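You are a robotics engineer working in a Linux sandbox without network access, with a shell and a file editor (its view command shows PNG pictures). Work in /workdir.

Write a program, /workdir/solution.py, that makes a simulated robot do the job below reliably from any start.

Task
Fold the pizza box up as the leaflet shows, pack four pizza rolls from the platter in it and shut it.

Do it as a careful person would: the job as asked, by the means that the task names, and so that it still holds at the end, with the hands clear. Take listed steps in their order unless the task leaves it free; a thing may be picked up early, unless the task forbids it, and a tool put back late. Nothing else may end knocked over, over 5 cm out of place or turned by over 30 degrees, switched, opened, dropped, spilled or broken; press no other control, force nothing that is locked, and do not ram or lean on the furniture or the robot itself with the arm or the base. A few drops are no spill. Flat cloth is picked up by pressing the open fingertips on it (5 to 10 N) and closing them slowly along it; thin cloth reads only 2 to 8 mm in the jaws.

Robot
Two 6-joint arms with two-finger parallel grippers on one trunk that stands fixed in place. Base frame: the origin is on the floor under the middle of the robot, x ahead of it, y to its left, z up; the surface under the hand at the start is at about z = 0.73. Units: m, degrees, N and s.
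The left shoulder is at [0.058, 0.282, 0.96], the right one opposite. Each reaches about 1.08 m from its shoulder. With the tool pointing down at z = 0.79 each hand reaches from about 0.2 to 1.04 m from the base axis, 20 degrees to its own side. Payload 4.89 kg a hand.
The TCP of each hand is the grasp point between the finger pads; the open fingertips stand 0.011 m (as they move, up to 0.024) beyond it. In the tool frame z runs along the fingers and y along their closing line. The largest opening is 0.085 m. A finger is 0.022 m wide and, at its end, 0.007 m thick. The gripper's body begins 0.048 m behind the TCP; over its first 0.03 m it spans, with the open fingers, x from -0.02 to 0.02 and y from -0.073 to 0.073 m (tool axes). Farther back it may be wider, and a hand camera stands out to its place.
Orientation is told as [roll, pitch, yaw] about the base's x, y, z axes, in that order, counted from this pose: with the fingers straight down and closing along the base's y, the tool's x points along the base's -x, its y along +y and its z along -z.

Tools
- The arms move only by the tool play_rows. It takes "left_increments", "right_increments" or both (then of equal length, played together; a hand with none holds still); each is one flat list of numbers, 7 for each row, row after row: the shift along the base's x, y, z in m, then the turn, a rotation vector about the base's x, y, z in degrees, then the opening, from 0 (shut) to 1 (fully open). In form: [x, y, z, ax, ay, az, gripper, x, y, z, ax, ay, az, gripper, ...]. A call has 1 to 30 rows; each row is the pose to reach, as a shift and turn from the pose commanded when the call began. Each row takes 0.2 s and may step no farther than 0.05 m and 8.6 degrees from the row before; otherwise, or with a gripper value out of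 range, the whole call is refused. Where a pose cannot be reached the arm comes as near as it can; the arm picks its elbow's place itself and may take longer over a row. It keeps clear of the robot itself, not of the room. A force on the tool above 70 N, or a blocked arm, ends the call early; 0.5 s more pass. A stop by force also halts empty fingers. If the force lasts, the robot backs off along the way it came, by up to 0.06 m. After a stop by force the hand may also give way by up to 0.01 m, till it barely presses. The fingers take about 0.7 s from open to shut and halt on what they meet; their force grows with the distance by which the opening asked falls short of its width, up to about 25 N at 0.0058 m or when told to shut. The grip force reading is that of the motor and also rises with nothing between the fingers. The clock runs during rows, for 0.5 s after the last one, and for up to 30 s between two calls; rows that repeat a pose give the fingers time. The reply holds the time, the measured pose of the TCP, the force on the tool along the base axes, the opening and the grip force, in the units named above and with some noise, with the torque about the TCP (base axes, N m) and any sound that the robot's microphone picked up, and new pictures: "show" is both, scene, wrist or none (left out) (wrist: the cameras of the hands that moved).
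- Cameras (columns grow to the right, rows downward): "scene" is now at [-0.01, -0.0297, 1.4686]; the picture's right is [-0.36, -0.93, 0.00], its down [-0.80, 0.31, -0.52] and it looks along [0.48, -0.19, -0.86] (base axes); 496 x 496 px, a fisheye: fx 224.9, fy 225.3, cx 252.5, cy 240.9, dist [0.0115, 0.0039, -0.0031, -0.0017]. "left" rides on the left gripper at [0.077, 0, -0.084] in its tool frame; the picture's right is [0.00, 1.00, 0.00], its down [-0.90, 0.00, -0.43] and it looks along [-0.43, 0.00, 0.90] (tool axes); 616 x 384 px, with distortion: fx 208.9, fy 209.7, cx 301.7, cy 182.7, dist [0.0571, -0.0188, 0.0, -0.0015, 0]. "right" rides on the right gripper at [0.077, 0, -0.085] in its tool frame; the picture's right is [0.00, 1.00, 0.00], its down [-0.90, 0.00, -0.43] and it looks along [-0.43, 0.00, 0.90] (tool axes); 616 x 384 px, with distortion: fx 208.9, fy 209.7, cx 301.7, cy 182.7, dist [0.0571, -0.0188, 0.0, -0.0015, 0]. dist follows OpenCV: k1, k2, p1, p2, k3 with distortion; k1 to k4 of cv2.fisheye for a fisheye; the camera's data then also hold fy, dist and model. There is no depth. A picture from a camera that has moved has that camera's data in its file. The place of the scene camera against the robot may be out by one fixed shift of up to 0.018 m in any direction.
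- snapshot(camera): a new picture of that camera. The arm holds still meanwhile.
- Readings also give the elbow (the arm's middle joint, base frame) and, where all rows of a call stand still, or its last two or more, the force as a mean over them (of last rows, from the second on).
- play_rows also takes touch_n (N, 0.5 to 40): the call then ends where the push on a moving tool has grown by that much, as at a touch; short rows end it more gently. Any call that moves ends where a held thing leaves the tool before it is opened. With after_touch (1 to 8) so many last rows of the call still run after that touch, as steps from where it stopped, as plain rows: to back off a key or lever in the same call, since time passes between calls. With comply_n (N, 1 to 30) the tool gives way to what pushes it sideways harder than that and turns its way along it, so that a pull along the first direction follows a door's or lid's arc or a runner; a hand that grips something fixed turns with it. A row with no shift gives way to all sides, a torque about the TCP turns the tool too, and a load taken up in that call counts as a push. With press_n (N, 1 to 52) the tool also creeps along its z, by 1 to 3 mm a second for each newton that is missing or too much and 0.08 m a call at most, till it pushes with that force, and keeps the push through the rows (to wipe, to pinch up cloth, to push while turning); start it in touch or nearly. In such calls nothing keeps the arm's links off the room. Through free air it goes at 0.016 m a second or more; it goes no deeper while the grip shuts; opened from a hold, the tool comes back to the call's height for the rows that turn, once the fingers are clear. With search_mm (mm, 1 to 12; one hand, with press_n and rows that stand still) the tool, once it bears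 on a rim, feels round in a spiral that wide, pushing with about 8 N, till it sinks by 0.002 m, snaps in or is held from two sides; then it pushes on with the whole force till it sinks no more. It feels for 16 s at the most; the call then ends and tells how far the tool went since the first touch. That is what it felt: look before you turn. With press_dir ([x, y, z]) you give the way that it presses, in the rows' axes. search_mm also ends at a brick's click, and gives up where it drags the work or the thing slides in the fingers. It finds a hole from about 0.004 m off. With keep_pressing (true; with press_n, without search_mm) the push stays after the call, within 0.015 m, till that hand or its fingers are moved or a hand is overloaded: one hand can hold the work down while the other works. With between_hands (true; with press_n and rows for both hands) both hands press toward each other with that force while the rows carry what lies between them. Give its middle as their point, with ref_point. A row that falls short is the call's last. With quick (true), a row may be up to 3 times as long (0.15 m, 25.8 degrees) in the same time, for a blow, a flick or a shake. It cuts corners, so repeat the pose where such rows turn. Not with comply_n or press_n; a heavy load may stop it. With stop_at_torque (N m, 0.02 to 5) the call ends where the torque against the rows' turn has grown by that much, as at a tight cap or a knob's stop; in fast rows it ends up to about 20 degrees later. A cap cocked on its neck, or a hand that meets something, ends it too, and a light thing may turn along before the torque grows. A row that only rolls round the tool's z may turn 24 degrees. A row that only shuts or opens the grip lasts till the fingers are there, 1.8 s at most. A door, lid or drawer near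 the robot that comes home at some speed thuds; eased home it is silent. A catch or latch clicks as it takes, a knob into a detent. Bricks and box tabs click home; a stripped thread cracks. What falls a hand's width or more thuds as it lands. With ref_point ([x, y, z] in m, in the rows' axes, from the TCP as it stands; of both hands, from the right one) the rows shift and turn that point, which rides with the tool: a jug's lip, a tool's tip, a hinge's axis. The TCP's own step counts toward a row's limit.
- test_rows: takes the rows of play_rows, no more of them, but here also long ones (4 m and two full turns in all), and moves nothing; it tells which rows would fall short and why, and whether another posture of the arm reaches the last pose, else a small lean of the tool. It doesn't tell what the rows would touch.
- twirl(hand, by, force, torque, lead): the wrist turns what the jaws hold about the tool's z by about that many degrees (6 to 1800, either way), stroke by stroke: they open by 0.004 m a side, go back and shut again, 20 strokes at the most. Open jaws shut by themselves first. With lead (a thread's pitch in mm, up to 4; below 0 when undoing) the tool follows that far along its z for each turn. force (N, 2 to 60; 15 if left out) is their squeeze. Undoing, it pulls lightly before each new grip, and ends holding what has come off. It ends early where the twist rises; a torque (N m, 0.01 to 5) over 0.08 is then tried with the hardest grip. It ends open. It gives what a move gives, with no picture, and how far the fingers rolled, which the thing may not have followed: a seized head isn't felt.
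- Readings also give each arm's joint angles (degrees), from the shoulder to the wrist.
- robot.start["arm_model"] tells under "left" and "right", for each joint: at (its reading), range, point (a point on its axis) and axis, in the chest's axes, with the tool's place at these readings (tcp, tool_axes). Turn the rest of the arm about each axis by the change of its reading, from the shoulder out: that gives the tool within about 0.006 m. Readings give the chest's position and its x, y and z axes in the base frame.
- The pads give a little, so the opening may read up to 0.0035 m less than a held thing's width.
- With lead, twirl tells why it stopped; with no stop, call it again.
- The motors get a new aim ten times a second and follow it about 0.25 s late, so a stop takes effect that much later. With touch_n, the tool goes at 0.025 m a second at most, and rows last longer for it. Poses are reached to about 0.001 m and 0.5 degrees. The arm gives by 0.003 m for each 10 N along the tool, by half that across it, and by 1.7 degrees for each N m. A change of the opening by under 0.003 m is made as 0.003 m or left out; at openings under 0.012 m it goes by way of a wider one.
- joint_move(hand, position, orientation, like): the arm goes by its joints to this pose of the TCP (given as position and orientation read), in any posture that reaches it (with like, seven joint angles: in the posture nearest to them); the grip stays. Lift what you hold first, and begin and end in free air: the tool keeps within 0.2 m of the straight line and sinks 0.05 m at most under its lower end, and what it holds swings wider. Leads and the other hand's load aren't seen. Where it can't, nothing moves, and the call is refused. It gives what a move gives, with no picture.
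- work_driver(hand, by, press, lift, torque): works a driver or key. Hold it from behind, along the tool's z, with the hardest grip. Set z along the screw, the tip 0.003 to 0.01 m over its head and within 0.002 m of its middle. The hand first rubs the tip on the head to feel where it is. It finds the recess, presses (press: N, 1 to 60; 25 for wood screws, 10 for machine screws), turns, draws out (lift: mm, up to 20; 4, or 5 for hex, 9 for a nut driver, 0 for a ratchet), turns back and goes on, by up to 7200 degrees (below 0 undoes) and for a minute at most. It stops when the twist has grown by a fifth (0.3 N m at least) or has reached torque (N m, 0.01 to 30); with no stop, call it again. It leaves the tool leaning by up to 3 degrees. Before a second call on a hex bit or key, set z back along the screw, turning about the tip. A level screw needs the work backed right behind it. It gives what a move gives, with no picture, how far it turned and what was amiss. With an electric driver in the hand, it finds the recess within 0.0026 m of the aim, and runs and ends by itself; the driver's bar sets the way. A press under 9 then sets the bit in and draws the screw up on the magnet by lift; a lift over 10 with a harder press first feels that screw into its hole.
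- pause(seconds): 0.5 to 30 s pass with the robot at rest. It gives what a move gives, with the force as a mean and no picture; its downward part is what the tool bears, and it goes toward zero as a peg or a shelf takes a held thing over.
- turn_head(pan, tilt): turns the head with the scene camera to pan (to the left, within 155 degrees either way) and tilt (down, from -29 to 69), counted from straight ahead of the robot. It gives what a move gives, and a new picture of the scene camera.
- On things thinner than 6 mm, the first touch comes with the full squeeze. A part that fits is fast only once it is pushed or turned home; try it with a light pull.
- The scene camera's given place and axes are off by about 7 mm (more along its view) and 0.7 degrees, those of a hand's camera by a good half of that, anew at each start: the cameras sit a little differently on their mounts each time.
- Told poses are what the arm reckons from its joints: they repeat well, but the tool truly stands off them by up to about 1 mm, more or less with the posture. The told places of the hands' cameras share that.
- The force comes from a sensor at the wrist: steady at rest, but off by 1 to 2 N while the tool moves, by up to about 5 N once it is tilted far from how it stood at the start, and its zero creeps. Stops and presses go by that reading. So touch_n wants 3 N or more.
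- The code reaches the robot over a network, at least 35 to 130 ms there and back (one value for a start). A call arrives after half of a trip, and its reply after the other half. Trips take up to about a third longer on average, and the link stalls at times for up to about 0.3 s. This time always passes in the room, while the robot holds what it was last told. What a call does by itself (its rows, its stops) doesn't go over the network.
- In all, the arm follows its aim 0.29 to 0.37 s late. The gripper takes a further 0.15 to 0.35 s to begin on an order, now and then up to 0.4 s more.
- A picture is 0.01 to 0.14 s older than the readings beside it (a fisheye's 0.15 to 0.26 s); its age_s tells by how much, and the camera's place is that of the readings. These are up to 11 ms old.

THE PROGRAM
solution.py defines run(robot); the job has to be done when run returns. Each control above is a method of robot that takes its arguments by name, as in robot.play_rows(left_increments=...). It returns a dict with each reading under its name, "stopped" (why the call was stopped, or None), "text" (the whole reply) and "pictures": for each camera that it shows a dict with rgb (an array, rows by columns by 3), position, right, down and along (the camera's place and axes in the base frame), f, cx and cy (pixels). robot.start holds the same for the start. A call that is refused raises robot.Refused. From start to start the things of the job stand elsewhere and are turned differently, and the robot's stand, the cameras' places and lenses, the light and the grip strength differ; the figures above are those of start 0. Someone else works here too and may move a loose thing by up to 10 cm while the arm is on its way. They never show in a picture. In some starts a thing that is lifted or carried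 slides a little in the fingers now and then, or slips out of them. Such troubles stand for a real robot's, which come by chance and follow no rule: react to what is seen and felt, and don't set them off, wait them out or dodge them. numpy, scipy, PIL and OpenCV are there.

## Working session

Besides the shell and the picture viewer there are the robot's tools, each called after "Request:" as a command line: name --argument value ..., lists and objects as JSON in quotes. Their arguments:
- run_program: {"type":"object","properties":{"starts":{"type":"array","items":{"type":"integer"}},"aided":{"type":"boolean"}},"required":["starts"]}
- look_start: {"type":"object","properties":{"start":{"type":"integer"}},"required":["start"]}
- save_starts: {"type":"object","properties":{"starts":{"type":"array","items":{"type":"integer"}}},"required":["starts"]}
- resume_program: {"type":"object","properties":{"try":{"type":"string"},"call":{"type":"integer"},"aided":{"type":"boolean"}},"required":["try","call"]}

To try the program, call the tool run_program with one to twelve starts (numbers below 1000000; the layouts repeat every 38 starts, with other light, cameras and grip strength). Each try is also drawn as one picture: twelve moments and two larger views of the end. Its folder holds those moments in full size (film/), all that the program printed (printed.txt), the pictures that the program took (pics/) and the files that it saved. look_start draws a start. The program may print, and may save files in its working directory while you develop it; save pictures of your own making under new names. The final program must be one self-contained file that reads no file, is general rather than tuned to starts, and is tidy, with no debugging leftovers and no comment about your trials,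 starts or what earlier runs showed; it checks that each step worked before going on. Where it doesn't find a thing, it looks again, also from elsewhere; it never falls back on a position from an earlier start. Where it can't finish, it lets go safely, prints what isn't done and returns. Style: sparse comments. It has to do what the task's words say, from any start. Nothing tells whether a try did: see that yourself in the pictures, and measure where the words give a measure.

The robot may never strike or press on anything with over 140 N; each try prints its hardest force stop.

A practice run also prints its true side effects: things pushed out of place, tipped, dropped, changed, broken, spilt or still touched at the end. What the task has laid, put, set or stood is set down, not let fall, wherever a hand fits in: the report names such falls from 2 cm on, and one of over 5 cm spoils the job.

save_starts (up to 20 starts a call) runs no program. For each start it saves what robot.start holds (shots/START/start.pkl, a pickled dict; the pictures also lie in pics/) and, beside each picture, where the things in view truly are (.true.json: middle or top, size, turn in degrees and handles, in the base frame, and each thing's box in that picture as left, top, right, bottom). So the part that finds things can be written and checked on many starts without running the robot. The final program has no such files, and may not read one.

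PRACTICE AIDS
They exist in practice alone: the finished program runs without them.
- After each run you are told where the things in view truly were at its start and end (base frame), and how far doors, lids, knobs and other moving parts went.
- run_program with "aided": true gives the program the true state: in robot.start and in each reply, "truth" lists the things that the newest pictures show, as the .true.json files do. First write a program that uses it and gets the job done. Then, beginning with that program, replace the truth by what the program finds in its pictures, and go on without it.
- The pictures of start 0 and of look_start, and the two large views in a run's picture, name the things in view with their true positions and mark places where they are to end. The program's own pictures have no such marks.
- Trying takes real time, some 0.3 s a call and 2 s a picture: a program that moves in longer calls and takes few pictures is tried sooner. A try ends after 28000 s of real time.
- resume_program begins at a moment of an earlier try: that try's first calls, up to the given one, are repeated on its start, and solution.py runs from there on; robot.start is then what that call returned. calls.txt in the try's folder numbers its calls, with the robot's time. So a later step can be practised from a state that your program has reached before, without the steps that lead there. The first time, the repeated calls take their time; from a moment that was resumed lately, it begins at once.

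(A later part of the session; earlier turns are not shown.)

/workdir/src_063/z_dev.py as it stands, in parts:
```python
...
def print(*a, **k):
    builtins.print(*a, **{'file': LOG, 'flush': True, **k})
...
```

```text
truly, at the start (base frame, m): pizza box middle [0.723, -0.153, 0.731], turned 123.0 degrees; pizza roll middle [0.979, 0.06, 0.745], turned -134.0 degrees; pizza box inside top [0.721, -0.154, 0.733], turned 123.0 degrees; pizza roll middle [1.038, 0.12, 0.745], turned -64.0 degrees; pizza roll middle [0.972, 0.184, 0.745], turned 76.0 degrees; pizza roll middle [0.913, 0.124, 0.745], turned 6.0 degrees; pizza box left back ear middle [0.684, -0.31, 0.731], turned to 0.0 degrees (shut 90.0, open 0.0); pizza box back wall middle [0.624, -0.216, 0.731], turned to -0.0 degrees (shut 90.0, open 0.0); pizza box left side middle [0.783, -0.247, 0.731], turned to 0.0 degrees (shut 90.0, open 0.0); pizza box left lid wing middle [0.581, -0.364, 0.731], turned to 0.0 degrees (shut 90.0, open 0.0); pizza box lid middle [0.529, -0.276, 0.731], turned to 0.0 degrees (shut 90.0, open 0.0); pizza box right back ear middle [0.564, -0.121, 0.731], turned to 0.0 degrees (shut 90.0, open 0.0); pizza box left front ear middle [0.882, -0.184, 0.731], turned to -0.0 degrees (shut 90.0, open 0.0); pizza box right side middle [0.662, -0.058, 0.731], turned to 0.0 degrees (shut 90.0, open 0.0); pizza box front wall middle [0.821, -0.09, 0.731], turned to -0.0 degrees (shut 90.0, open 0.0); pizza box right front ear middle [0.761, 0.005, 0.731], turned to -0.0 degrees (shut 90.0, open 0.0)
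truly, at the end (base frame, m): pizza box wall top middle [0.698, -0.033, 0.783], turned to 81.3 degrees (shut 90.0, open 0.0); pizza box back wall middle [0.616, -0.194, 0.757], turned to 90.5 degrees (shut 90.0, open 0.0); pizza box front wall middle [0.699, -0.03, 0.757], turned to 89.5 degrees (shut 90.0, open 0.0); pizza box inner wall middle [0.696, -0.037, 0.758], turned to 97.8 degrees (shut 90.0, open 0.0); pizza box lid middle [0.656, -0.116, 0.781], turned to 90.5 degrees (shut 90.0, open 0.0); pizza box left lid wing middle [0.731, -0.151, 0.761], turned to 87.9 degrees (shut 90.0, open 0.0); pizza box right lid wing middle [0.583, -0.076, 0.761], turned to 88.0 degrees (shut 90.0, open 0.0); pizza box left side middle [0.735, -0.152, 0.757], turned to 89.8 degrees (shut 90.0, open 0.0); pizza box right side middle [0.58, -0.073, 0.757], turned to 89.9 degrees (shut 90.0, open 0.0); platter middle [0.975, 0.122, 0.735], turned 46.0 degrees
truly, parts that move: pizza box left back ear turns from 90 (shut) to 0 (open) degrees: 0 at the start, -27.9 to 151.5 on the way, 90 at the end; pizza box back wall turns from 90 (shut) to 0 (open) degrees: -0 at the start, -0.1 to 90.5 on the way, 90.5 at the end; pizza box left side turns from 90 (shut) to 0 (open) degrees: 0 at the start, 0 to 146.9 on the way, 89.8 at the end; pizza box left lid wing turns from 90 (shut) to 0 (open) degrees: 0 at the start, 0 to 111.7 on the way, 87.9 at the end; pizza box lid turns from 90 (shut) to 0 (open) degrees: 0 at the start, -1.1 to 90.5 on the way, 90.5 at the end; pizza box right back ear turns from 90 (shut) to 0 (open) degrees: 0 at the start, -45.2 to 151 on the way, 90 at the end; pizza box left front ear turns from 90 (shut) to 0 (open) degrees: -0 at the start, -28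 to 150.2 on the way, 89.6 at the end; pizza box right side turns from 90 (shut) to 0 (open) degrees: 0 at the start, 0 to 151 on the way, 89.9 at the end
The box is folded, packed and shut.

start 259: the program ran to its end; ended at 878 s after 430 calls; force stops 0; side effects: none; picture: runs/064_start259/film.png
truly, at the start (base frame, m): pizza box middle [0.675, -0.243, 0.731], turned 96.0 degrees; pizza roll middle [0.97, -0.077, 0.745], turned -100.0 degrees; pizza box inside top [0.673, -0.244, 0.733], turned 96.0 degrees; pizza roll middle [1.024, -0.013, 0.745], turned -170.0 degrees; pizza roll middle [0.954, 0.046, 0.745], turned 50.0 degrees; pizza roll middle [0.9, -0.018, 0.745], turned 120.0 degrees; pizza box left side middle [0.685, -0.355, 0.731], turned to -0.0 degrees (shut 90.0, open 0.0); pizza box left back ear middle [0.569, -0.366, 0.731], turned to 0.0 degrees (shut 90.0, open 0.0); pizza box left front ear middle [0.802, -0.344, 0.731], turned to -0.0 degrees (shut 90.0, open 0.0); pizza box back wall middle [0.558, -0.255, 0.731], turned to -0.0 degrees (shut 90.0, open 0.0); pizza box left lid wing middle [0.453, -0.367, 0.731], turned to 0.0 degrees (shut 90.0, open 0.0); pizza box front wall middle [0.791, -0.232, 0.731], turned to -0.0 degrees (shut 90.0, open 0.0); pizza box wall top middle [0.82, -0.229, 0.731], turned to -0.0 degrees (shut 90.0, open 0.0); pizza box leaflet middle [1.004, -0.399, 0.863], turned -138.0 degrees; pizza box lid middle [0.446, -0.266, 0.731], turned to -0.0 degrees (shut 90.0, open 0.0); pizza box inner wall middle [0.848, -0.227, 0.731], turned to 0.0 degrees (shut 90.0, open 0.0)
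truly, at the end (base frame, m): pizza box wall top middle [0.725, -0.062, 0.783], turned to 81.2 degrees (shut 90.0, open 0.0); pizza box front wall middle [0.727, -0.059, 0.757], turned to 89.5 degrees (shut 90.0, open 0.0); pizza box inner wall middle [0.723, -0.065, 0.758], turned to 97.9 degrees (shut 90.0, open 0.0); pizza box back wall middle [0.62, -0.208, 0.757], turned to 90.5 degrees (shut 90.0, open 0.0); pizza box lid flap middle [0.718, -0.072, 0.759], turned to 102.6 degrees (shut 90.0, open 0.0); pizza box lid middle [0.671, -0.138, 0.781], turned to 90.6 degrees (shut 90.0, open 0.0); pizza box left lid wing middle [0.74, -0.183, 0.761], turned to 88.0 degrees (shut 90.0, open 0.0); pizza box right lid wing middle [0.605, -0.087, 0.761], turned to 88.0 degrees (shut 90.0, open 0.0); pizza box left side middle [0.744, -0.184, 0.757], turned to 89.8 degrees (shut 90.0, open 0.0); pizza box right side middle [0.603, -0.084, 0.757], turned to 89.9 degrees (shut 90.0, open 0.0); platter middle [0.962, -0.015, 0.735], turned -130.0 degrees; pizza box leaflet middle [1.004, -0.399, 0.863], turned -138.0 degrees
truly, parts that move: pizza box left side turns from 90 (shut) to 0 (open) degrees: -0 at the start, -0 to 147 on the way, 89.8 at the end; pizza box left back ear turns from 90 (shut) to 0 (open) degrees: 0 at the start, -28.7 to 153.2 on the way, 90 at the end; pizza box left front ear turns from 90 (shut) to 0 (open) degrees: -0 at the start, -28.8 to 150.6 on the way, 89.6 at the end; pizza box back wall turns from 90 (shut) to 0 (open) degrees: -0 at the start, -0.3 to 90.5 on the way, 90.5 at the end; pizza box left lid wing turns from 90 (shut) to 0 (open) degrees: 0 at the start, 0 to 113.7 on the way, 88 at the end; pizza box front wall turns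 from 90 (shut) to 0 (open) degrees: -0 at the start, -0 to 90.5 on the way, 89.5 at the end; pizza box wall top turns from 90 (shut) to 0 (open) degrees: -0 at the start, -0 to 148.4 on the way, 81.2 at the end; pizza box lid turns from 90 (shut) to 0 (open) degrees: -0 at the start, -1.2 to 90.6 on the way, 90.6 at the end
The box is folded, packed and shut.

start 263: the program ran to its end; ended at 736 s after 382 calls; force stops 0; side effects: none; picture: runs/064_start263/film.png
truly, at the start (base frame, m): pizza box middle [0.608, -0.197, 0.731], turned 128.0 degrees; pizza roll middle [0.91, -0.125, 0.745], turned -111.0 degrees; pizza box inside top [0.607, -0.198, 0.733], turned 128.0 degrees; pizza roll middle [0.852, -0.054, 0.745], turned 109.0 degrees; pizza roll middle [0.975, -0.072, 0.745], turned 179.0 degrees; pizza roll middle [0.917, -0.001, 0.745], turned 39.0 degrees; pizza box left back ear middle [0.584, -0.357, 0.731], turned to 0.0 degrees (shut 90.0, open 0.0); pizza box left side middle [0.677, -0.286, 0.731], turned to 0.0 degrees (shut 90.0, open 0.0); pizza box right front ear middle [0.632, -0.036, 0.731], turned to -0.0 degrees (shut 90.0, open 0.0); pizza box left lid wing middle [0.487, -0.42, 0.731], turned to 0.0 degrees (shut 90.0, open 0.0); pizza box back wall middle [0.515, -0.269, 0.731], turned to -0.0 degrees (shut 90.0, open 0.0); pizza box right side middle [0.539, -0.108, 0.731], turned to 0.0 degrees (shut 90.0, open 0.0); pizza box leaflet middle [0.942, -0.479, 0.863], turned -134.0 degrees; pizza box left front ear middle [0.77, -0.213, 0.731], turned to -0.0 degrees (shut 90.0, open 0.0); pizza box lid middle [0.427, -0.337, 0.731], turned to 0.0 degrees (shut 90.0, open 0.0); pizza box wall top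 middle [0.724, -0.107, 0.731], turned to -0.0 degrees (shut 90.0, open 0.0)
truly, at the end (base frame, m): pizza box wall top middle [0.715, -0.055, 0.783], turned to 80.7 degrees (shut 90.0, open 0.0); pizza box back wall middle [0.612, -0.203, 0.757], turned to 90.5 degrees (shut 90.0, open 0.0); pizza box front wall middle [0.717, -0.052, 0.757], turned to 89.5 degrees (shut 90.0, open 0.0); pizza box inner wall middle [0.713, -0.058, 0.758], turned to 98.3 degrees (shut 90.0, open 0.0); pizza box lid flap middle [0.708, -0.065, 0.759], turned to 102.6 degrees (shut 90.0, open 0.0); pizza box lid middle [0.661, -0.131, 0.781], turned to 90.5 degrees (shut 90.0, open 0.0); pizza box left lid wing middle [0.731, -0.176, 0.761], turned to 87.9 degrees (shut 90.0, open 0.0); pizza box right lid wing middle [0.595, -0.081, 0.761], turned to 87.9 degrees (shut 90.0, open 0.0); pizza box left side middle [0.735, -0.177, 0.757], turned to 89.4 degrees (shut 90.0, open 0.0); pizza box right side middle [0.593, -0.078, 0.757], turned to 89.8 degrees (shut 90.0, open 0.0); platter middle [0.913, -0.063, 0.735], turned -141.0 degrees; pizza box leaflet middle [0.942, -0.479, 0.863], turned -134.0 degrees
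truly, parts that move: pizza box left back ear turns from 90 (shut) to 0 (open) degrees: 0 at the start, -29.1 to 153.2 on the way, 90 at the end; pizza box left side turns from 90 (shut) to 0 (open) degrees: 0 at the start, 0 to 147.1 on the way, 89.4 at the end; pizza box right front ear turns from 90 (shut) to 0 (open) degrees: -0 at the start, -44.4 to 150.8 on the way, 89.6 at the end; pizza box left lid wing turns from 90 (shut) to 0 (open) degrees: 0 at the start, 0 to 113.3 on the way, 87.9 at the end; pizza box back wall turns from 90 (shut) to 0 (open) degrees: -0 at the start, -0 to 90.5 on the way, 90.5 at the end; pizza box right side turns from 90 (shut) to 0 (open) degrees: 0 at the start, 0 to 150.8 on the way, 89.8 at the end; pizza box left front ear turns from 90 (shut) to 0 (open) degrees: -0 at the start, -29.2 to 150.7 on the way, 89.6 at the end; pizza box lid turns from 90 (shut) to 0 (open) degrees: 0 at the start, -1.2 to 90.5 on the way, 90.5 at the end
The box is folded, packed and shut.
```

```bash
cd /workdir; cp solution.py solution_064.py; cp -r src src_064; ls runs/064_start259; ls runs/064_start259/pics | grep png | tail -12; cat > chk.py <<'E'
import glob,sys,numpy as np,cv2
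from PIL import Image
tiles=[]
for d in sorted(glob.glob('/workdir/runs/%s_*'%sys.argv[1])):
    L=sorted(glob.glob(d+'/pics/*_left.png'),key=lambda f:int(f.split('/')[-1].split('_')[0]))
    row=[]
    for f in (L[-4],L[-1]):
        im=np.array(Image.open(f).convert('RGB'))[::-1,::-1][40:384,150:470].copy(); row.append(im)
    cv2.putText(row[0],d.split('start')[1],(5,335),0,.9,(255,255,0),2)
    tiles.append(np.hstack(row))
while len(tiles)%3: tiles.append(tiles[0]*0)
Image.fromarray(np.vstack([np.hstack(tiles[i:i+3]) for i in range(0,len(tiles),3)])).save('/workdir/tmp/a.png')
E
python3 chk.py 064
```

```text
calls.txt
film
film.png
pics
printed.txt
solution.py
429_left.png
430_right.png
432_left.png
434_left.png
451_left.png
452_right.png
453_left.png
454_right.png
466_left.png
467_right.png
480_left.png
481_right.png
```

View /workdir/tmp/a.png

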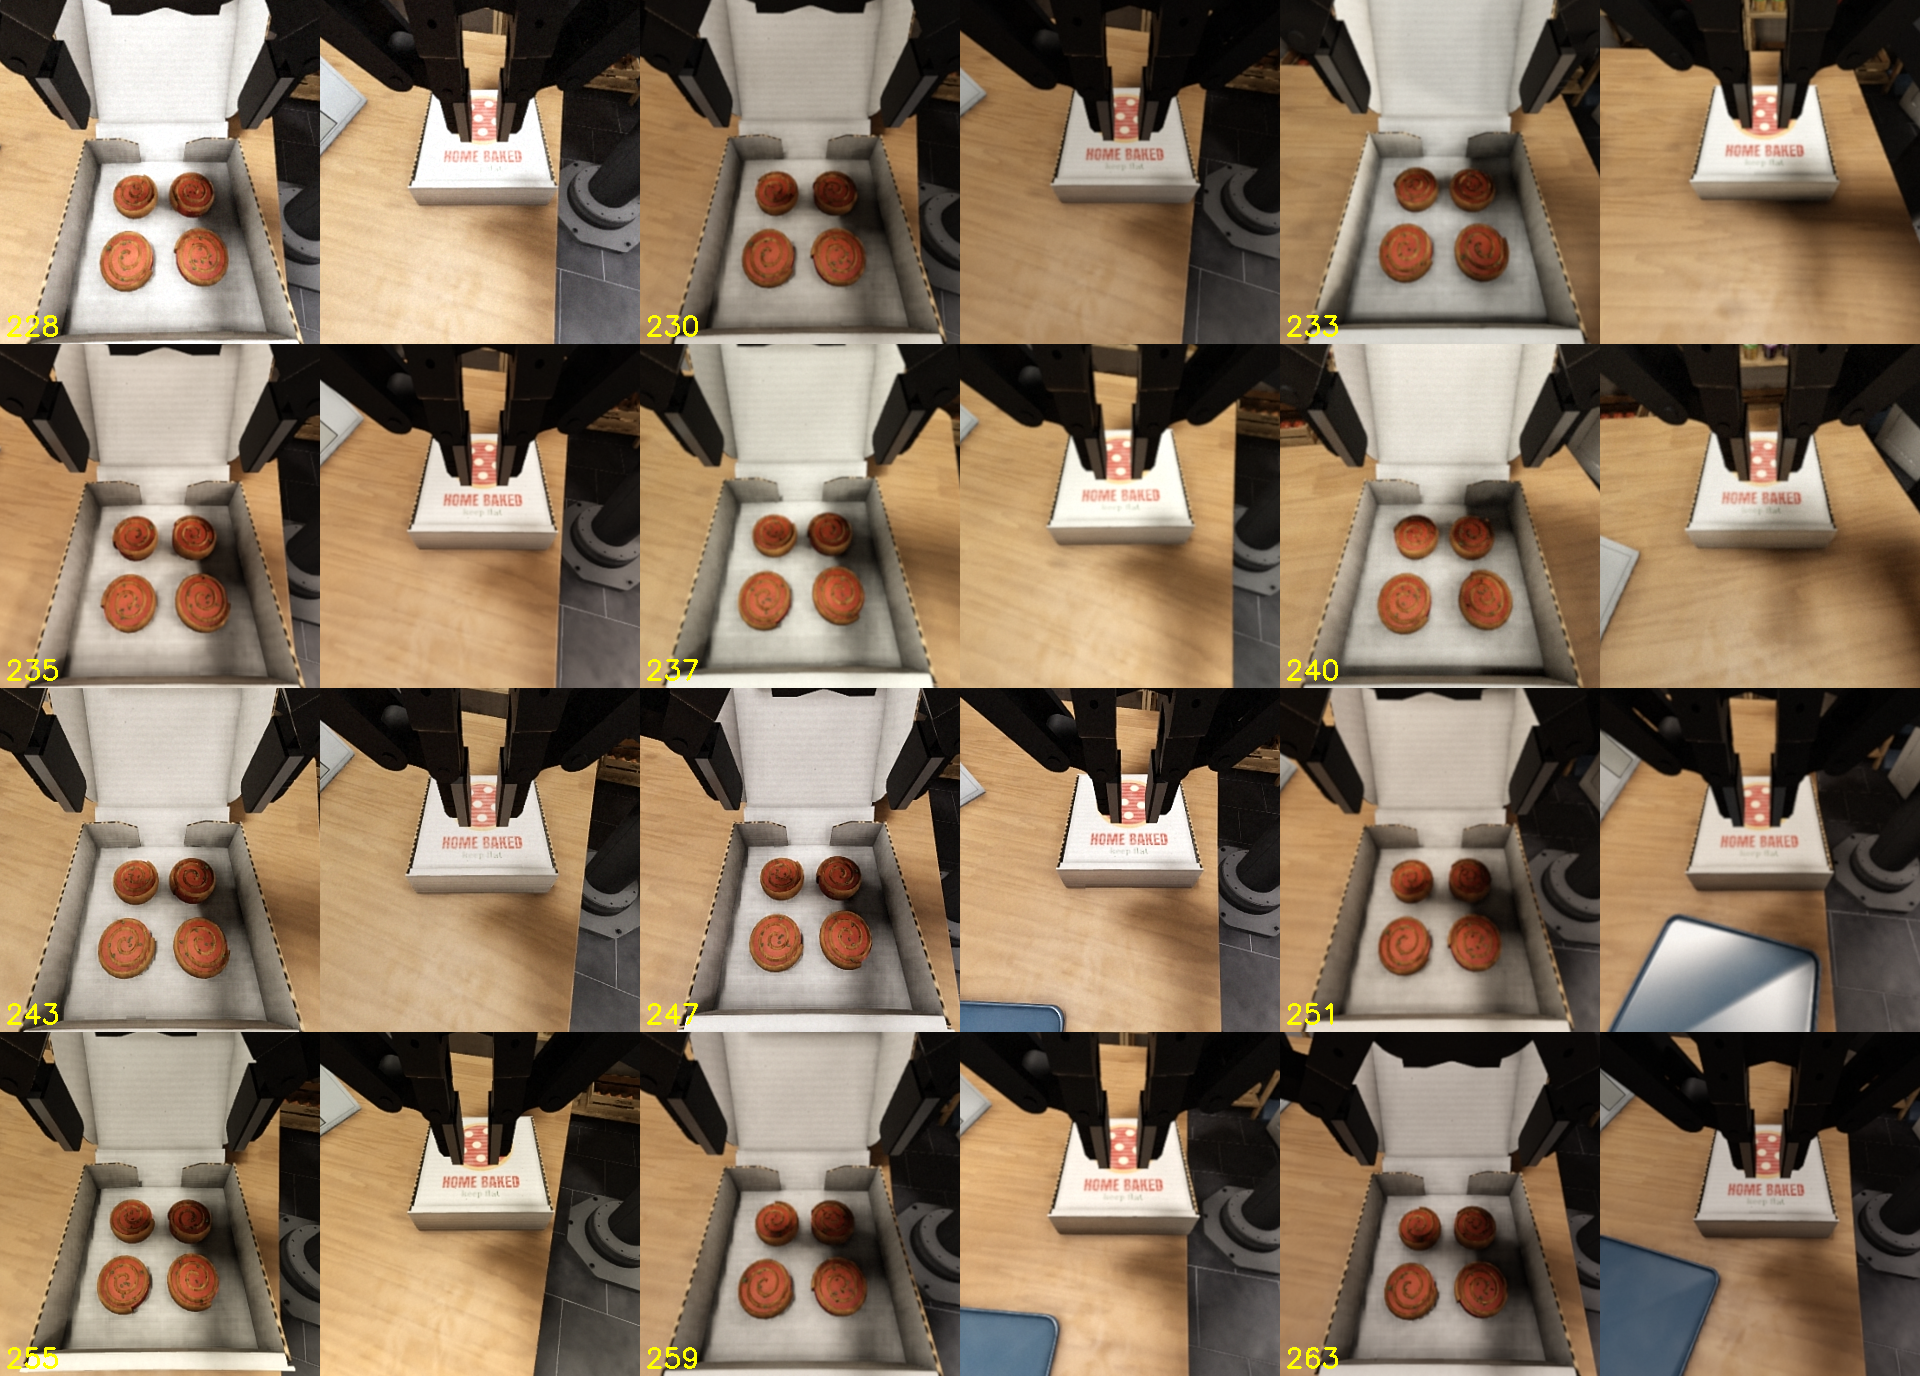

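```bash
cd /workdir; head -5 runs/064_start259/calls.txt | cut -c1-200; cat > t35.py <<'E'
import glob,numpy as np,cv2,json
from PIL import Image
def row(d,lo,hi,n):
    L=sorted(glob.glob(d+'/pics/*_left.png'),key=lambda f:int(f.split('/')[-1].split('_')[0]))
    print(d,[f.split('/')[-1][:3] for f in L])
    L=L[lo:hi][:n]; out=[]
    for f in L:
        im=cv2.resize(np.array(Image.open(f).convert('RGB'))[::-1,::-1],(308,192),interpolation=cv2.INTER_AREA)
        cv2.putText(im,d[-3:]+'/'+f.split('/')[-1][:3],(5,185),0,.6,(255,255,0),2); out.append(im)
    return out+[out[0]*0]*(-len(out)%6)
t=row('runs/064_start240',-20,-3,18)+row('runs/064_start259',-27,-3,24)
Image.fromarray(np.vstack([np.hstack(t[i:i+6]) for i in range(0,len(t),6)])).save('tmp/a.png')
E
python3 t35.py
```

```text
1 8.0 s play_rows
2 8.1 s snapshot
3 8.3 s snapshot
4 8.5 s snapshot
5 11.9 s play_rows
runs/064_start240 ['000', '004', '007', '016', '019', '023', '026', '030', '033', '038', '056', '073', '085', '096', '102', '106', '117', '128', '147', '161', '165', '173', '176', '180', '198', '208', '214', '222', '236', '250', '254', '262', '265', '269', '287', '292', '296', '298', '311', '315', '317', '329', '332', '335', '348', '351', '354', '367', '370', '373', '375', '388', '390', '403', '417']
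runs/064_start259 ['000', '004', '007', '016', '019', '023', '027', '030', '034', '039', '056', '075', '086', '097', '102', '106', '117', '128', '147', '163', '167', '175', '178', '183', '198', '208', '213', '221', '235', '249', '254', '258', '276', '280', '283', '285', '299', '302', '304', '319', '322', '324', '343', '347', '349', '368', '371', '373', '391', '394', '396', '409', '412', '415', '429', '432', '434', '451', '453', '466', '480']
```

View /workdir/tmp/a.png

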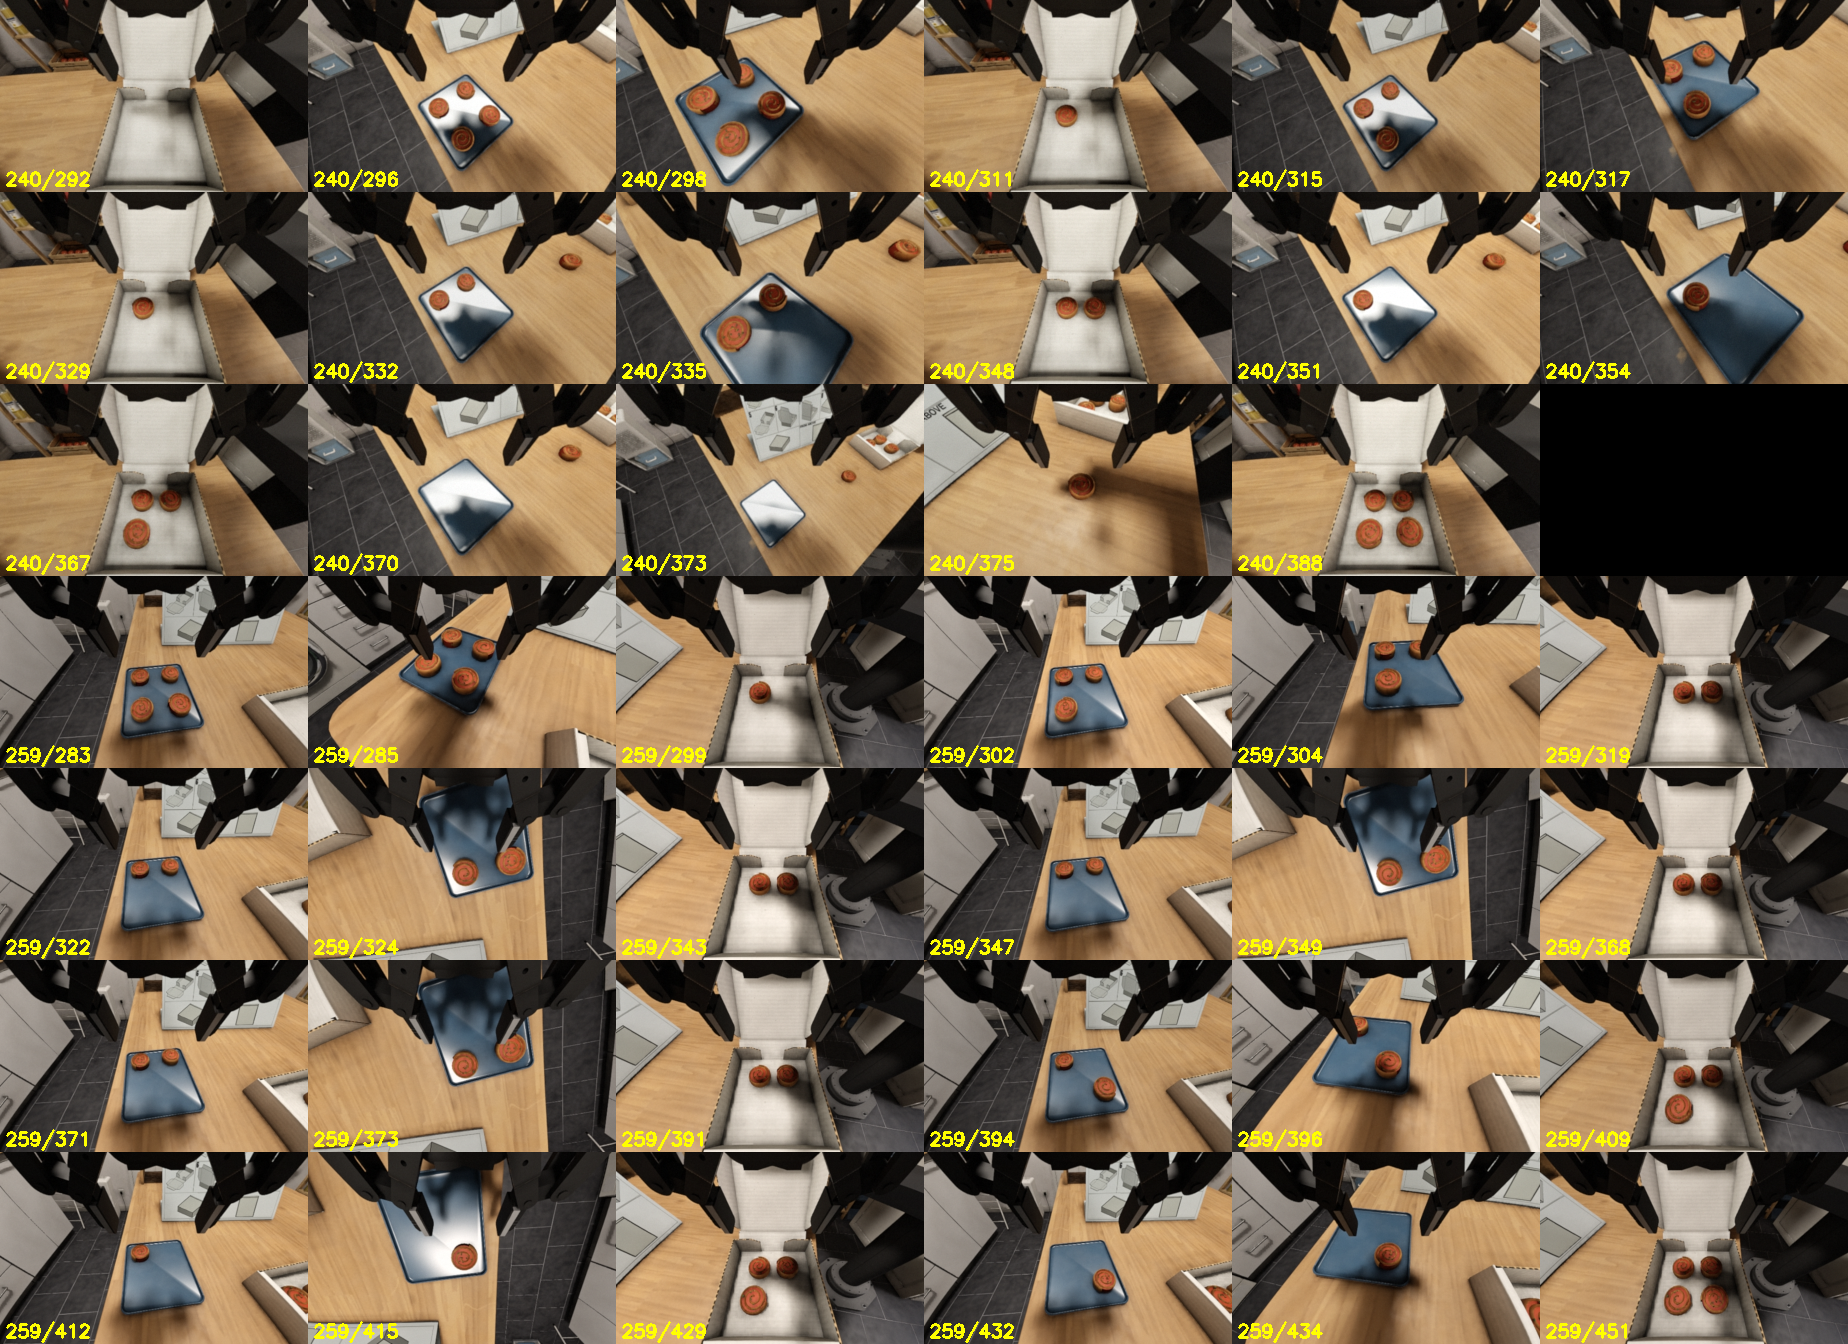

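```bash
cd /workdir && cmp solution.py solution_064.py && echo same && wc -l solution.py && python3 -c "import ast;ast.parse(open('solution.py').read());print('ok')" && grep -n "open(\|pickle\|truth\|imwrite\|np.load\|np.save" solution.py | head; cat chk.py; ls | head -80
```

```text
same
1762 solution.py
ok
import glob,sys,numpy as np,cv2
from PIL import Image
tiles=[]
for d in sorted(glob.glob('/workdir/runs/%s_*'%sys.argv[1])):
    L=sorted(glob.glob(d+'/pics/*_left.png'),key=lambda f:int(f.split('/')[-1].split('_')[0]))
    row=[]
    for f in (L[-4],L[-1]):
        im=np.array(Image.open(f).convert('RGB'))[::-1,::-1][40:384,150:470].copy(); row.append(im)
    cv2.putText(row[0],d.split('start')[1],(5,335),0,.9,(255,255,0),2)
    tiles.append(np.hstack(row))
while len(tiles)%3: tiles.append(tiles[0]*0)
Image.fromarray(np.vstack([np.hstack(tiles[i:i+3]) for i in range(0,len(tiles),3)])).save('/workdir/tmp/a.png')
__pycache__
build.sh
cam.py
chk.py
dev.py
dry.py
dryall.sh
ed.py
ev.py
ev2.py
exp1.py
exp2.py
exp3.py
lib0.py
mv.sh
pics
rep.sh
rolltest.py
runs
sheet.py
shots
solution.py
solution_064.py
src
src_049
src_053
src_059
src_061
src_062
src_063
src_064
start0
t1.py
t10.py
t11.py
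t12.py
t13.py
t14.py
t15.py
t16.py
t17.py
t18.py
t19.py
t2.py
t20.py
t21.py
t22.py
t23.py
t24.py
t25.py
t26.py
t27.py
t28.py
t29.py
t3.py
t30.py
t31.py
t31b.py
t32.py
t33.py
t34.py
t35.py
t4.py
t5.py
t6.py
t7.py
t8.py
t9.py
tmp
```

Request:
run_program --starts '[267,269,270,272,274,276,277,279,280,282,283,284]' --aided false

```text
start 267: the program ran to its end; ended at 672 s after 330 calls; force stops 0; side effects: none; picture: runs/065_start267/film.png
truly, at the start (base frame, m): pizza box middle [0.491, 0.332, 0.731], turned 172.0 degrees; pizza roll middle [0.573, 0.671, 0.745], turned -129.0 degrees; pizza box inside top [0.491, 0.33, 0.733], turned 172.0 degrees; pizza roll middle [0.481, 0.669, 0.745], turned 91.0 degrees; pizza roll middle [0.483, 0.585, 0.745], turned 161.0 degrees; pizza roll middle [0.575, 0.587, 0.745], turned -59.0 degrees; pizza box right front ear middle [0.397, 0.464, 0.731], turned to -0.0 degrees (shut 90.0, open 0.0); pizza box left lid wing middle [0.56, 0.087, 0.731], turned to 0.0 degrees (shut 90.0, open 0.0); pizza box right side middle [0.38, 0.347, 0.731], turned to 0.0 degrees (shut 90.0, open 0.0); pizza box front wall middle [0.508, 0.448, 0.731], turned to -0.0 degrees (shut 90.0, open 0.0); pizza box wall top middle [0.512, 0.476, 0.731], turned to -0.0 degrees (shut 90.0, open 0.0); pizza box inner wall middle [0.516, 0.505, 0.731], turned to 0.0 degrees (shut 90.0, open 0.0); pizza box lid flap middle [0.444, -0.002, 0.731], turned to 0.0 degrees (shut 90.0, open 0.0); pizza box lid middle [0.459, 0.105, 0.731], turned to 0.0 degrees (shut 90.0, open 0.0); pizza box left back ear middle [0.586, 0.2, 0.731], turned to 0.0 degrees (shut 90.0, open 0.0); platter middle [0.528, 0.628, 0.735], turned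 -89.0 degrees
truly, at the end (base frame, m): pizza box wall top middle [0.467, 0.212, 0.783], turned to 81.0 degrees (shut 90.0, open 0.0); pizza box back wall middle [0.472, 0.032, 0.757], turned to 90.5 degrees (shut 90.0, open 0.0); pizza box front wall middle [0.467, 0.215, 0.757], turned to 89.5 degrees (shut 90.0, open 0.0); pizza box inner wall middle [0.467, 0.208, 0.758], turned to 98.1 degrees (shut 90.0, open 0.0); pizza box lid middle [0.47, 0.119, 0.781], turned to 90.6 degrees (shut 90.0, open 0.0); pizza box left lid wing middle [0.552, 0.124, 0.761], turned to 88.0 degrees (shut 90.0, open 0.0); pizza box left side middle [0.556, 0.125, 0.757], turned to 90.0 degrees (shut 90.0, open 0.0); pizza box right side middle [0.383, 0.121, 0.757], turned to 90.1 degrees (shut 90.0, open 0.0); pizza box leaflet middle [0.873, 0.295, 0.863], turned -98.0 degrees; platter middle [0.528, 0.628, 0.735], turned -89.0 degrees
truly, parts that move: pizza box right front ear turns from 90 (shut) to 0 (open) degrees: -0 at the start, -55.9 to 151.3 on the way, 89.6 at the end; pizza box left lid wing turns from 90 (shut) to 0 (open) degrees: 0 at the start, 0 to 112.3 on the way, 88 at the end; pizza box right side turns from 90 (shut) to 0 (open) degrees: 0 at the start, 0 to 153.9 on the way, 90.1 at the end; pizza box front wall turns from 90 (shut) to 0 (open) degrees: -0 at the start, -0 to 90.5 on the way, 89.5 at the end; pizza box wall top turns from 90 (shut) to 0 (open) degrees: -0 at the start, -0 to 148.5 on the way, 81 at the end; pizza box inner wall turns from 90 (shut) to 0 (open) degrees: 0 at the start, -2.2 to 108.5 on the way, 98.1 at the end; pizza box lid flap turns from 90 (shut) to 0 (open) degrees: 0 at the start, 0 to 172 on the way, 102.6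 at the end; pizza box lid turns from 90 (shut) to 0 (open) degrees: 0 at the start, -1.3 to 90.6 on the way, 90.6 at the end
The box is folded, packed and shut.

start 269: the program ran to its end; ended at 660 s after 338 calls; force stops 0; side effects: none; picture: runs/065_start269/film.png
truly, at the start (base frame, m): pizza box middle [0.664, -0.061, 0.731], turned 112.0 degrees; pizza roll middle [0.882, 0.252, 0.745], turned 41.0 degrees; pizza box inside top [0.663, -0.061, 0.733], turned 112.0 degrees; pizza roll middle [0.942, 0.182, 0.745], turned -179.0 degrees; pizza roll middle [0.818, 0.197, 0.745], turned 111.0 degrees; pizza roll middle [0.878, 0.127, 0.745], turned -109.0 degrees; pizza box back wall middle [0.556, -0.105, 0.731], turned to -0.0 degrees (shut 90.0, open 0.0); pizza box left back ear middle [0.599, -0.209, 0.731], turned to 0.0 degrees (shut 90.0, open 0.0); pizza box left lid wing middle [0.488, -0.244, 0.731], turned to 0.0 degrees (shut 90.0, open 0.0); pizza box lid middle [0.452, -0.148, 0.731], turned to -0.0 degrees (shut 90.0, open 0.0); pizza box left side middle [0.707, -0.164, 0.731], turned to -0.0 degrees (shut 90.0, open 0.0); pizza box right front ear middle [0.73, 0.088, 0.731], turned to -0.0 degrees (shut 90.0, open 0.0); pizza box right back ear middle [0.513, -0.002, 0.731], turned to 0.0 degrees (shut 90.0, open 0.0); pizza box right side middle [0.621, 0.043, 0.731], turned to -0.0 degrees (shut 90.0, open 0.0); pizza box right lid wing middle [0.41, -0.055, 0.731], turned to 0.0 degrees (shut 90.0, open 0.0); platter middle [0.88, 0.189, 0.735], turned -139.0 degrees
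truly, at the end (base frame, m): pizza box wall top middle [0.686, 0.015, 0.783], turned to 80.8 degrees (shut 90.0, open 0.0); pizza box front wall middle [0.688, 0.018, 0.757], turned to 89.5 degrees (shut 90.0, open 0.0); pizza box inner wall middle [0.684, 0.012, 0.758], turned to 98.3 degrees (shut 90.0, open 0.0); pizza box back wall middle [0.595, -0.14, 0.757], turned to 90.5 degrees (shut 90.0, open 0.0); pizza box lid middle [0.639, -0.065, 0.781], turned to 90.6 degrees (shut 90.0, open 0.0); pizza box left lid wing middle [0.712, -0.104, 0.761], turned to 87.9 degrees (shut 90.0, open 0.0); pizza box right side middle [0.566, -0.017, 0.757], turned to 89.7 degrees (shut 90.0, open 0.0); pizza box left side middle [0.716, -0.105, 0.757], turned to 89.7 degrees (shut 90.0, open 0.0); platter middle [0.88, 0.189, 0.735], turned -139.0 degrees
truly, parts that move: pizza box back wall turns from 90 (shut) to 0 (open) degrees: -0 at the start, -0.1 to 90.5 on the way, 90.5 at the end; pizza box left back ear turns from 90 (shut) to 0 (open) degrees: 0 at the start, -27.9 to 151.3 on the way, 90 at the end; pizza box left lid wing turns from 90 (shut) to 0 (open) degrees: 0 at the start, 0 to 113.7 on the way, 87.9 at the end; pizza box lid turns from 90 (shut) to 0 (open) degrees: -0 at the start, -1.1 to 90.6 on the way, 90.6 at the end; pizza box left side turns from 90 (shut) to 0 (open) degrees: -0 at the start, -0 to 146.8 on the way, 89.7 at the end; pizza box right front ear turns from 90 (shut) to 0 (open) degrees: -0 at the start, -27.9 to 151.7 on the way, 89.6 at the end; pizza box right back ear turns from 90 (shut) to 0 (open) degrees: 0 at the start, -27.9 to 151.3 on the way, 90 at the end; pizza box right side turns from 90 (shut) to 0 (open) degrees: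 -0 at the start, -0 to 146.7 on the way, 89.7 at the end
The box is folded, packed and shut.

start 270: the program ran to its end; ended at 751 s after 361 calls; force stops 0; side effects: none; picture: runs/065_start270/film.png
truly, at the start (base frame, m): pizza box middle [0.703, -0.099, 0.731], turned 124.0 degrees; pizza roll middle [1.024, 0.023, 0.745], turned -121.0 degrees; pizza box inside top [0.702, -0.1, 0.733], turned 124.0 degrees; pizza roll middle [0.945, 0.07, 0.745], turned 19.0 degrees; pizza roll middle [0.988, 0.142, 0.745], turned 89.0 degrees; pizza roll middle [1.067, 0.095, 0.745], turned -51.0 degrees; pizza box left lid wing middle [0.568, -0.313, 0.731], turned to 0.0 degrees (shut 90.0, open 0.0); pizza box lid middle [0.513, -0.227, 0.731], turned to 0.0 degrees (shut 90.0, open 0.0); pizza box left back ear middle [0.669, -0.257, 0.731], turned to 0.0 degrees (shut 90.0, open 0.0); pizza box back wall middle [0.606, -0.164, 0.731], turned to -0.0 degrees (shut 90.0, open 0.0); pizza box lid flap middle [0.424, -0.287, 0.731], turned to 0.0 degrees (shut 90.0, open 0.0); pizza box right lid wing middle [0.454, -0.144, 0.731], turned to 0.0 degrees (shut 90.0, open 0.0); pizza box right front ear middle [0.738, 0.06, 0.731], turned to -0.0 degrees (shut 90.0, open 0.0); pizza box right back ear middle [0.544, -0.071, 0.731], turned to 0.0 degrees (shut 90.0, open 0.0); pizza box left side middle [0.766, -0.192, 0.731], turned to 0.0 degrees (shut 90.0, open 0.0); pizza box right side middle [0.641, -0.006, 0.731], turned to 0.0 degrees (shut 90.0, open 0.0)
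truly, at the end (base frame, m): pizza box wall top middle [0.687, -0.001, 0.783], turned to 80.8 degrees (shut 90.0, open 0.0); pizza box front wall middle [0.689, 0.002, 0.757], turned to 89.5 degrees (shut 90.0, open 0.0); pizza box inner wall middle [0.686, -0.004, 0.758], turned to 98.3 degrees (shut 90.0, open 0.0); pizza box back wall middle [0.599, -0.157, 0.757], turned to 90.4 degrees (shut 90.0, open 0.0); pizza box lid middle [0.642, -0.082, 0.781], turned to 90.8 degrees (shut 90.0, open 0.0); pizza box right lid wing middle [0.571, -0.039, 0.761], turned to 88.0 degrees (shut 90.0, open 0.0); pizza box left lid wing middle [0.715, -0.12, 0.761], turned to 88.0 degrees (shut 90.0, open 0.0); pizza box right side middle [0.569, -0.035, 0.757], turned to 90.0 degrees (shut 90.0, open 0.0); pizza box left side middle [0.719, -0.12, 0.757], turned to 89.9 degrees (shut 90.0, open 0.0); platter middle [1.006, 0.083, 0.735], turned 59.0 degrees
truly, parts that move: pizza box left lid wing turns from 90 (shut) to 0 (open) degrees: 0 at the start, 0 to 115.4 on the way, 88 at the end; pizza box lid turns from 90 (shut) to 0 (open) degrees: 0 at the start, -1.1 to 90.8 on the way, 90.8 at the end; pizza box left back ear turns from 90 (shut) to 0 (open) degrees: 0 at the start, -30.6 to 151 on the way, 90 at the end; pizza box back wall turns from 90 (shut) to 0 (open) degrees: -0 at the start, -0.1 to 90.5 on the way, 90.4 at the end; pizza box lid flap turns from 90 (shut) to 0 (open) degrees: 0 at the start, 0 to 172 on the way, 102.6 at the end; pizza box right lid wing turns from 90 (shut) to 0 (open) degrees: 0 at the start, 0 to 114.7 on the way, 88 at the end; pizza box right front ear turns from 90 (shut) to 0 (open) degrees: -0 at the start, -32.9 to 152.5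 on the way, 89.6 at the end; pizza box right back ear turns from 90 (shut) to 0 (open) degrees: 0 at the start, -32.8 to 153.7 on the way, 90 at the end
The box is folded, packed and shut.

start 272: the program ran to its end; ended at 764 s after 386 calls; force stops 0; side effects: none; picture: runs/065_start272/film.png
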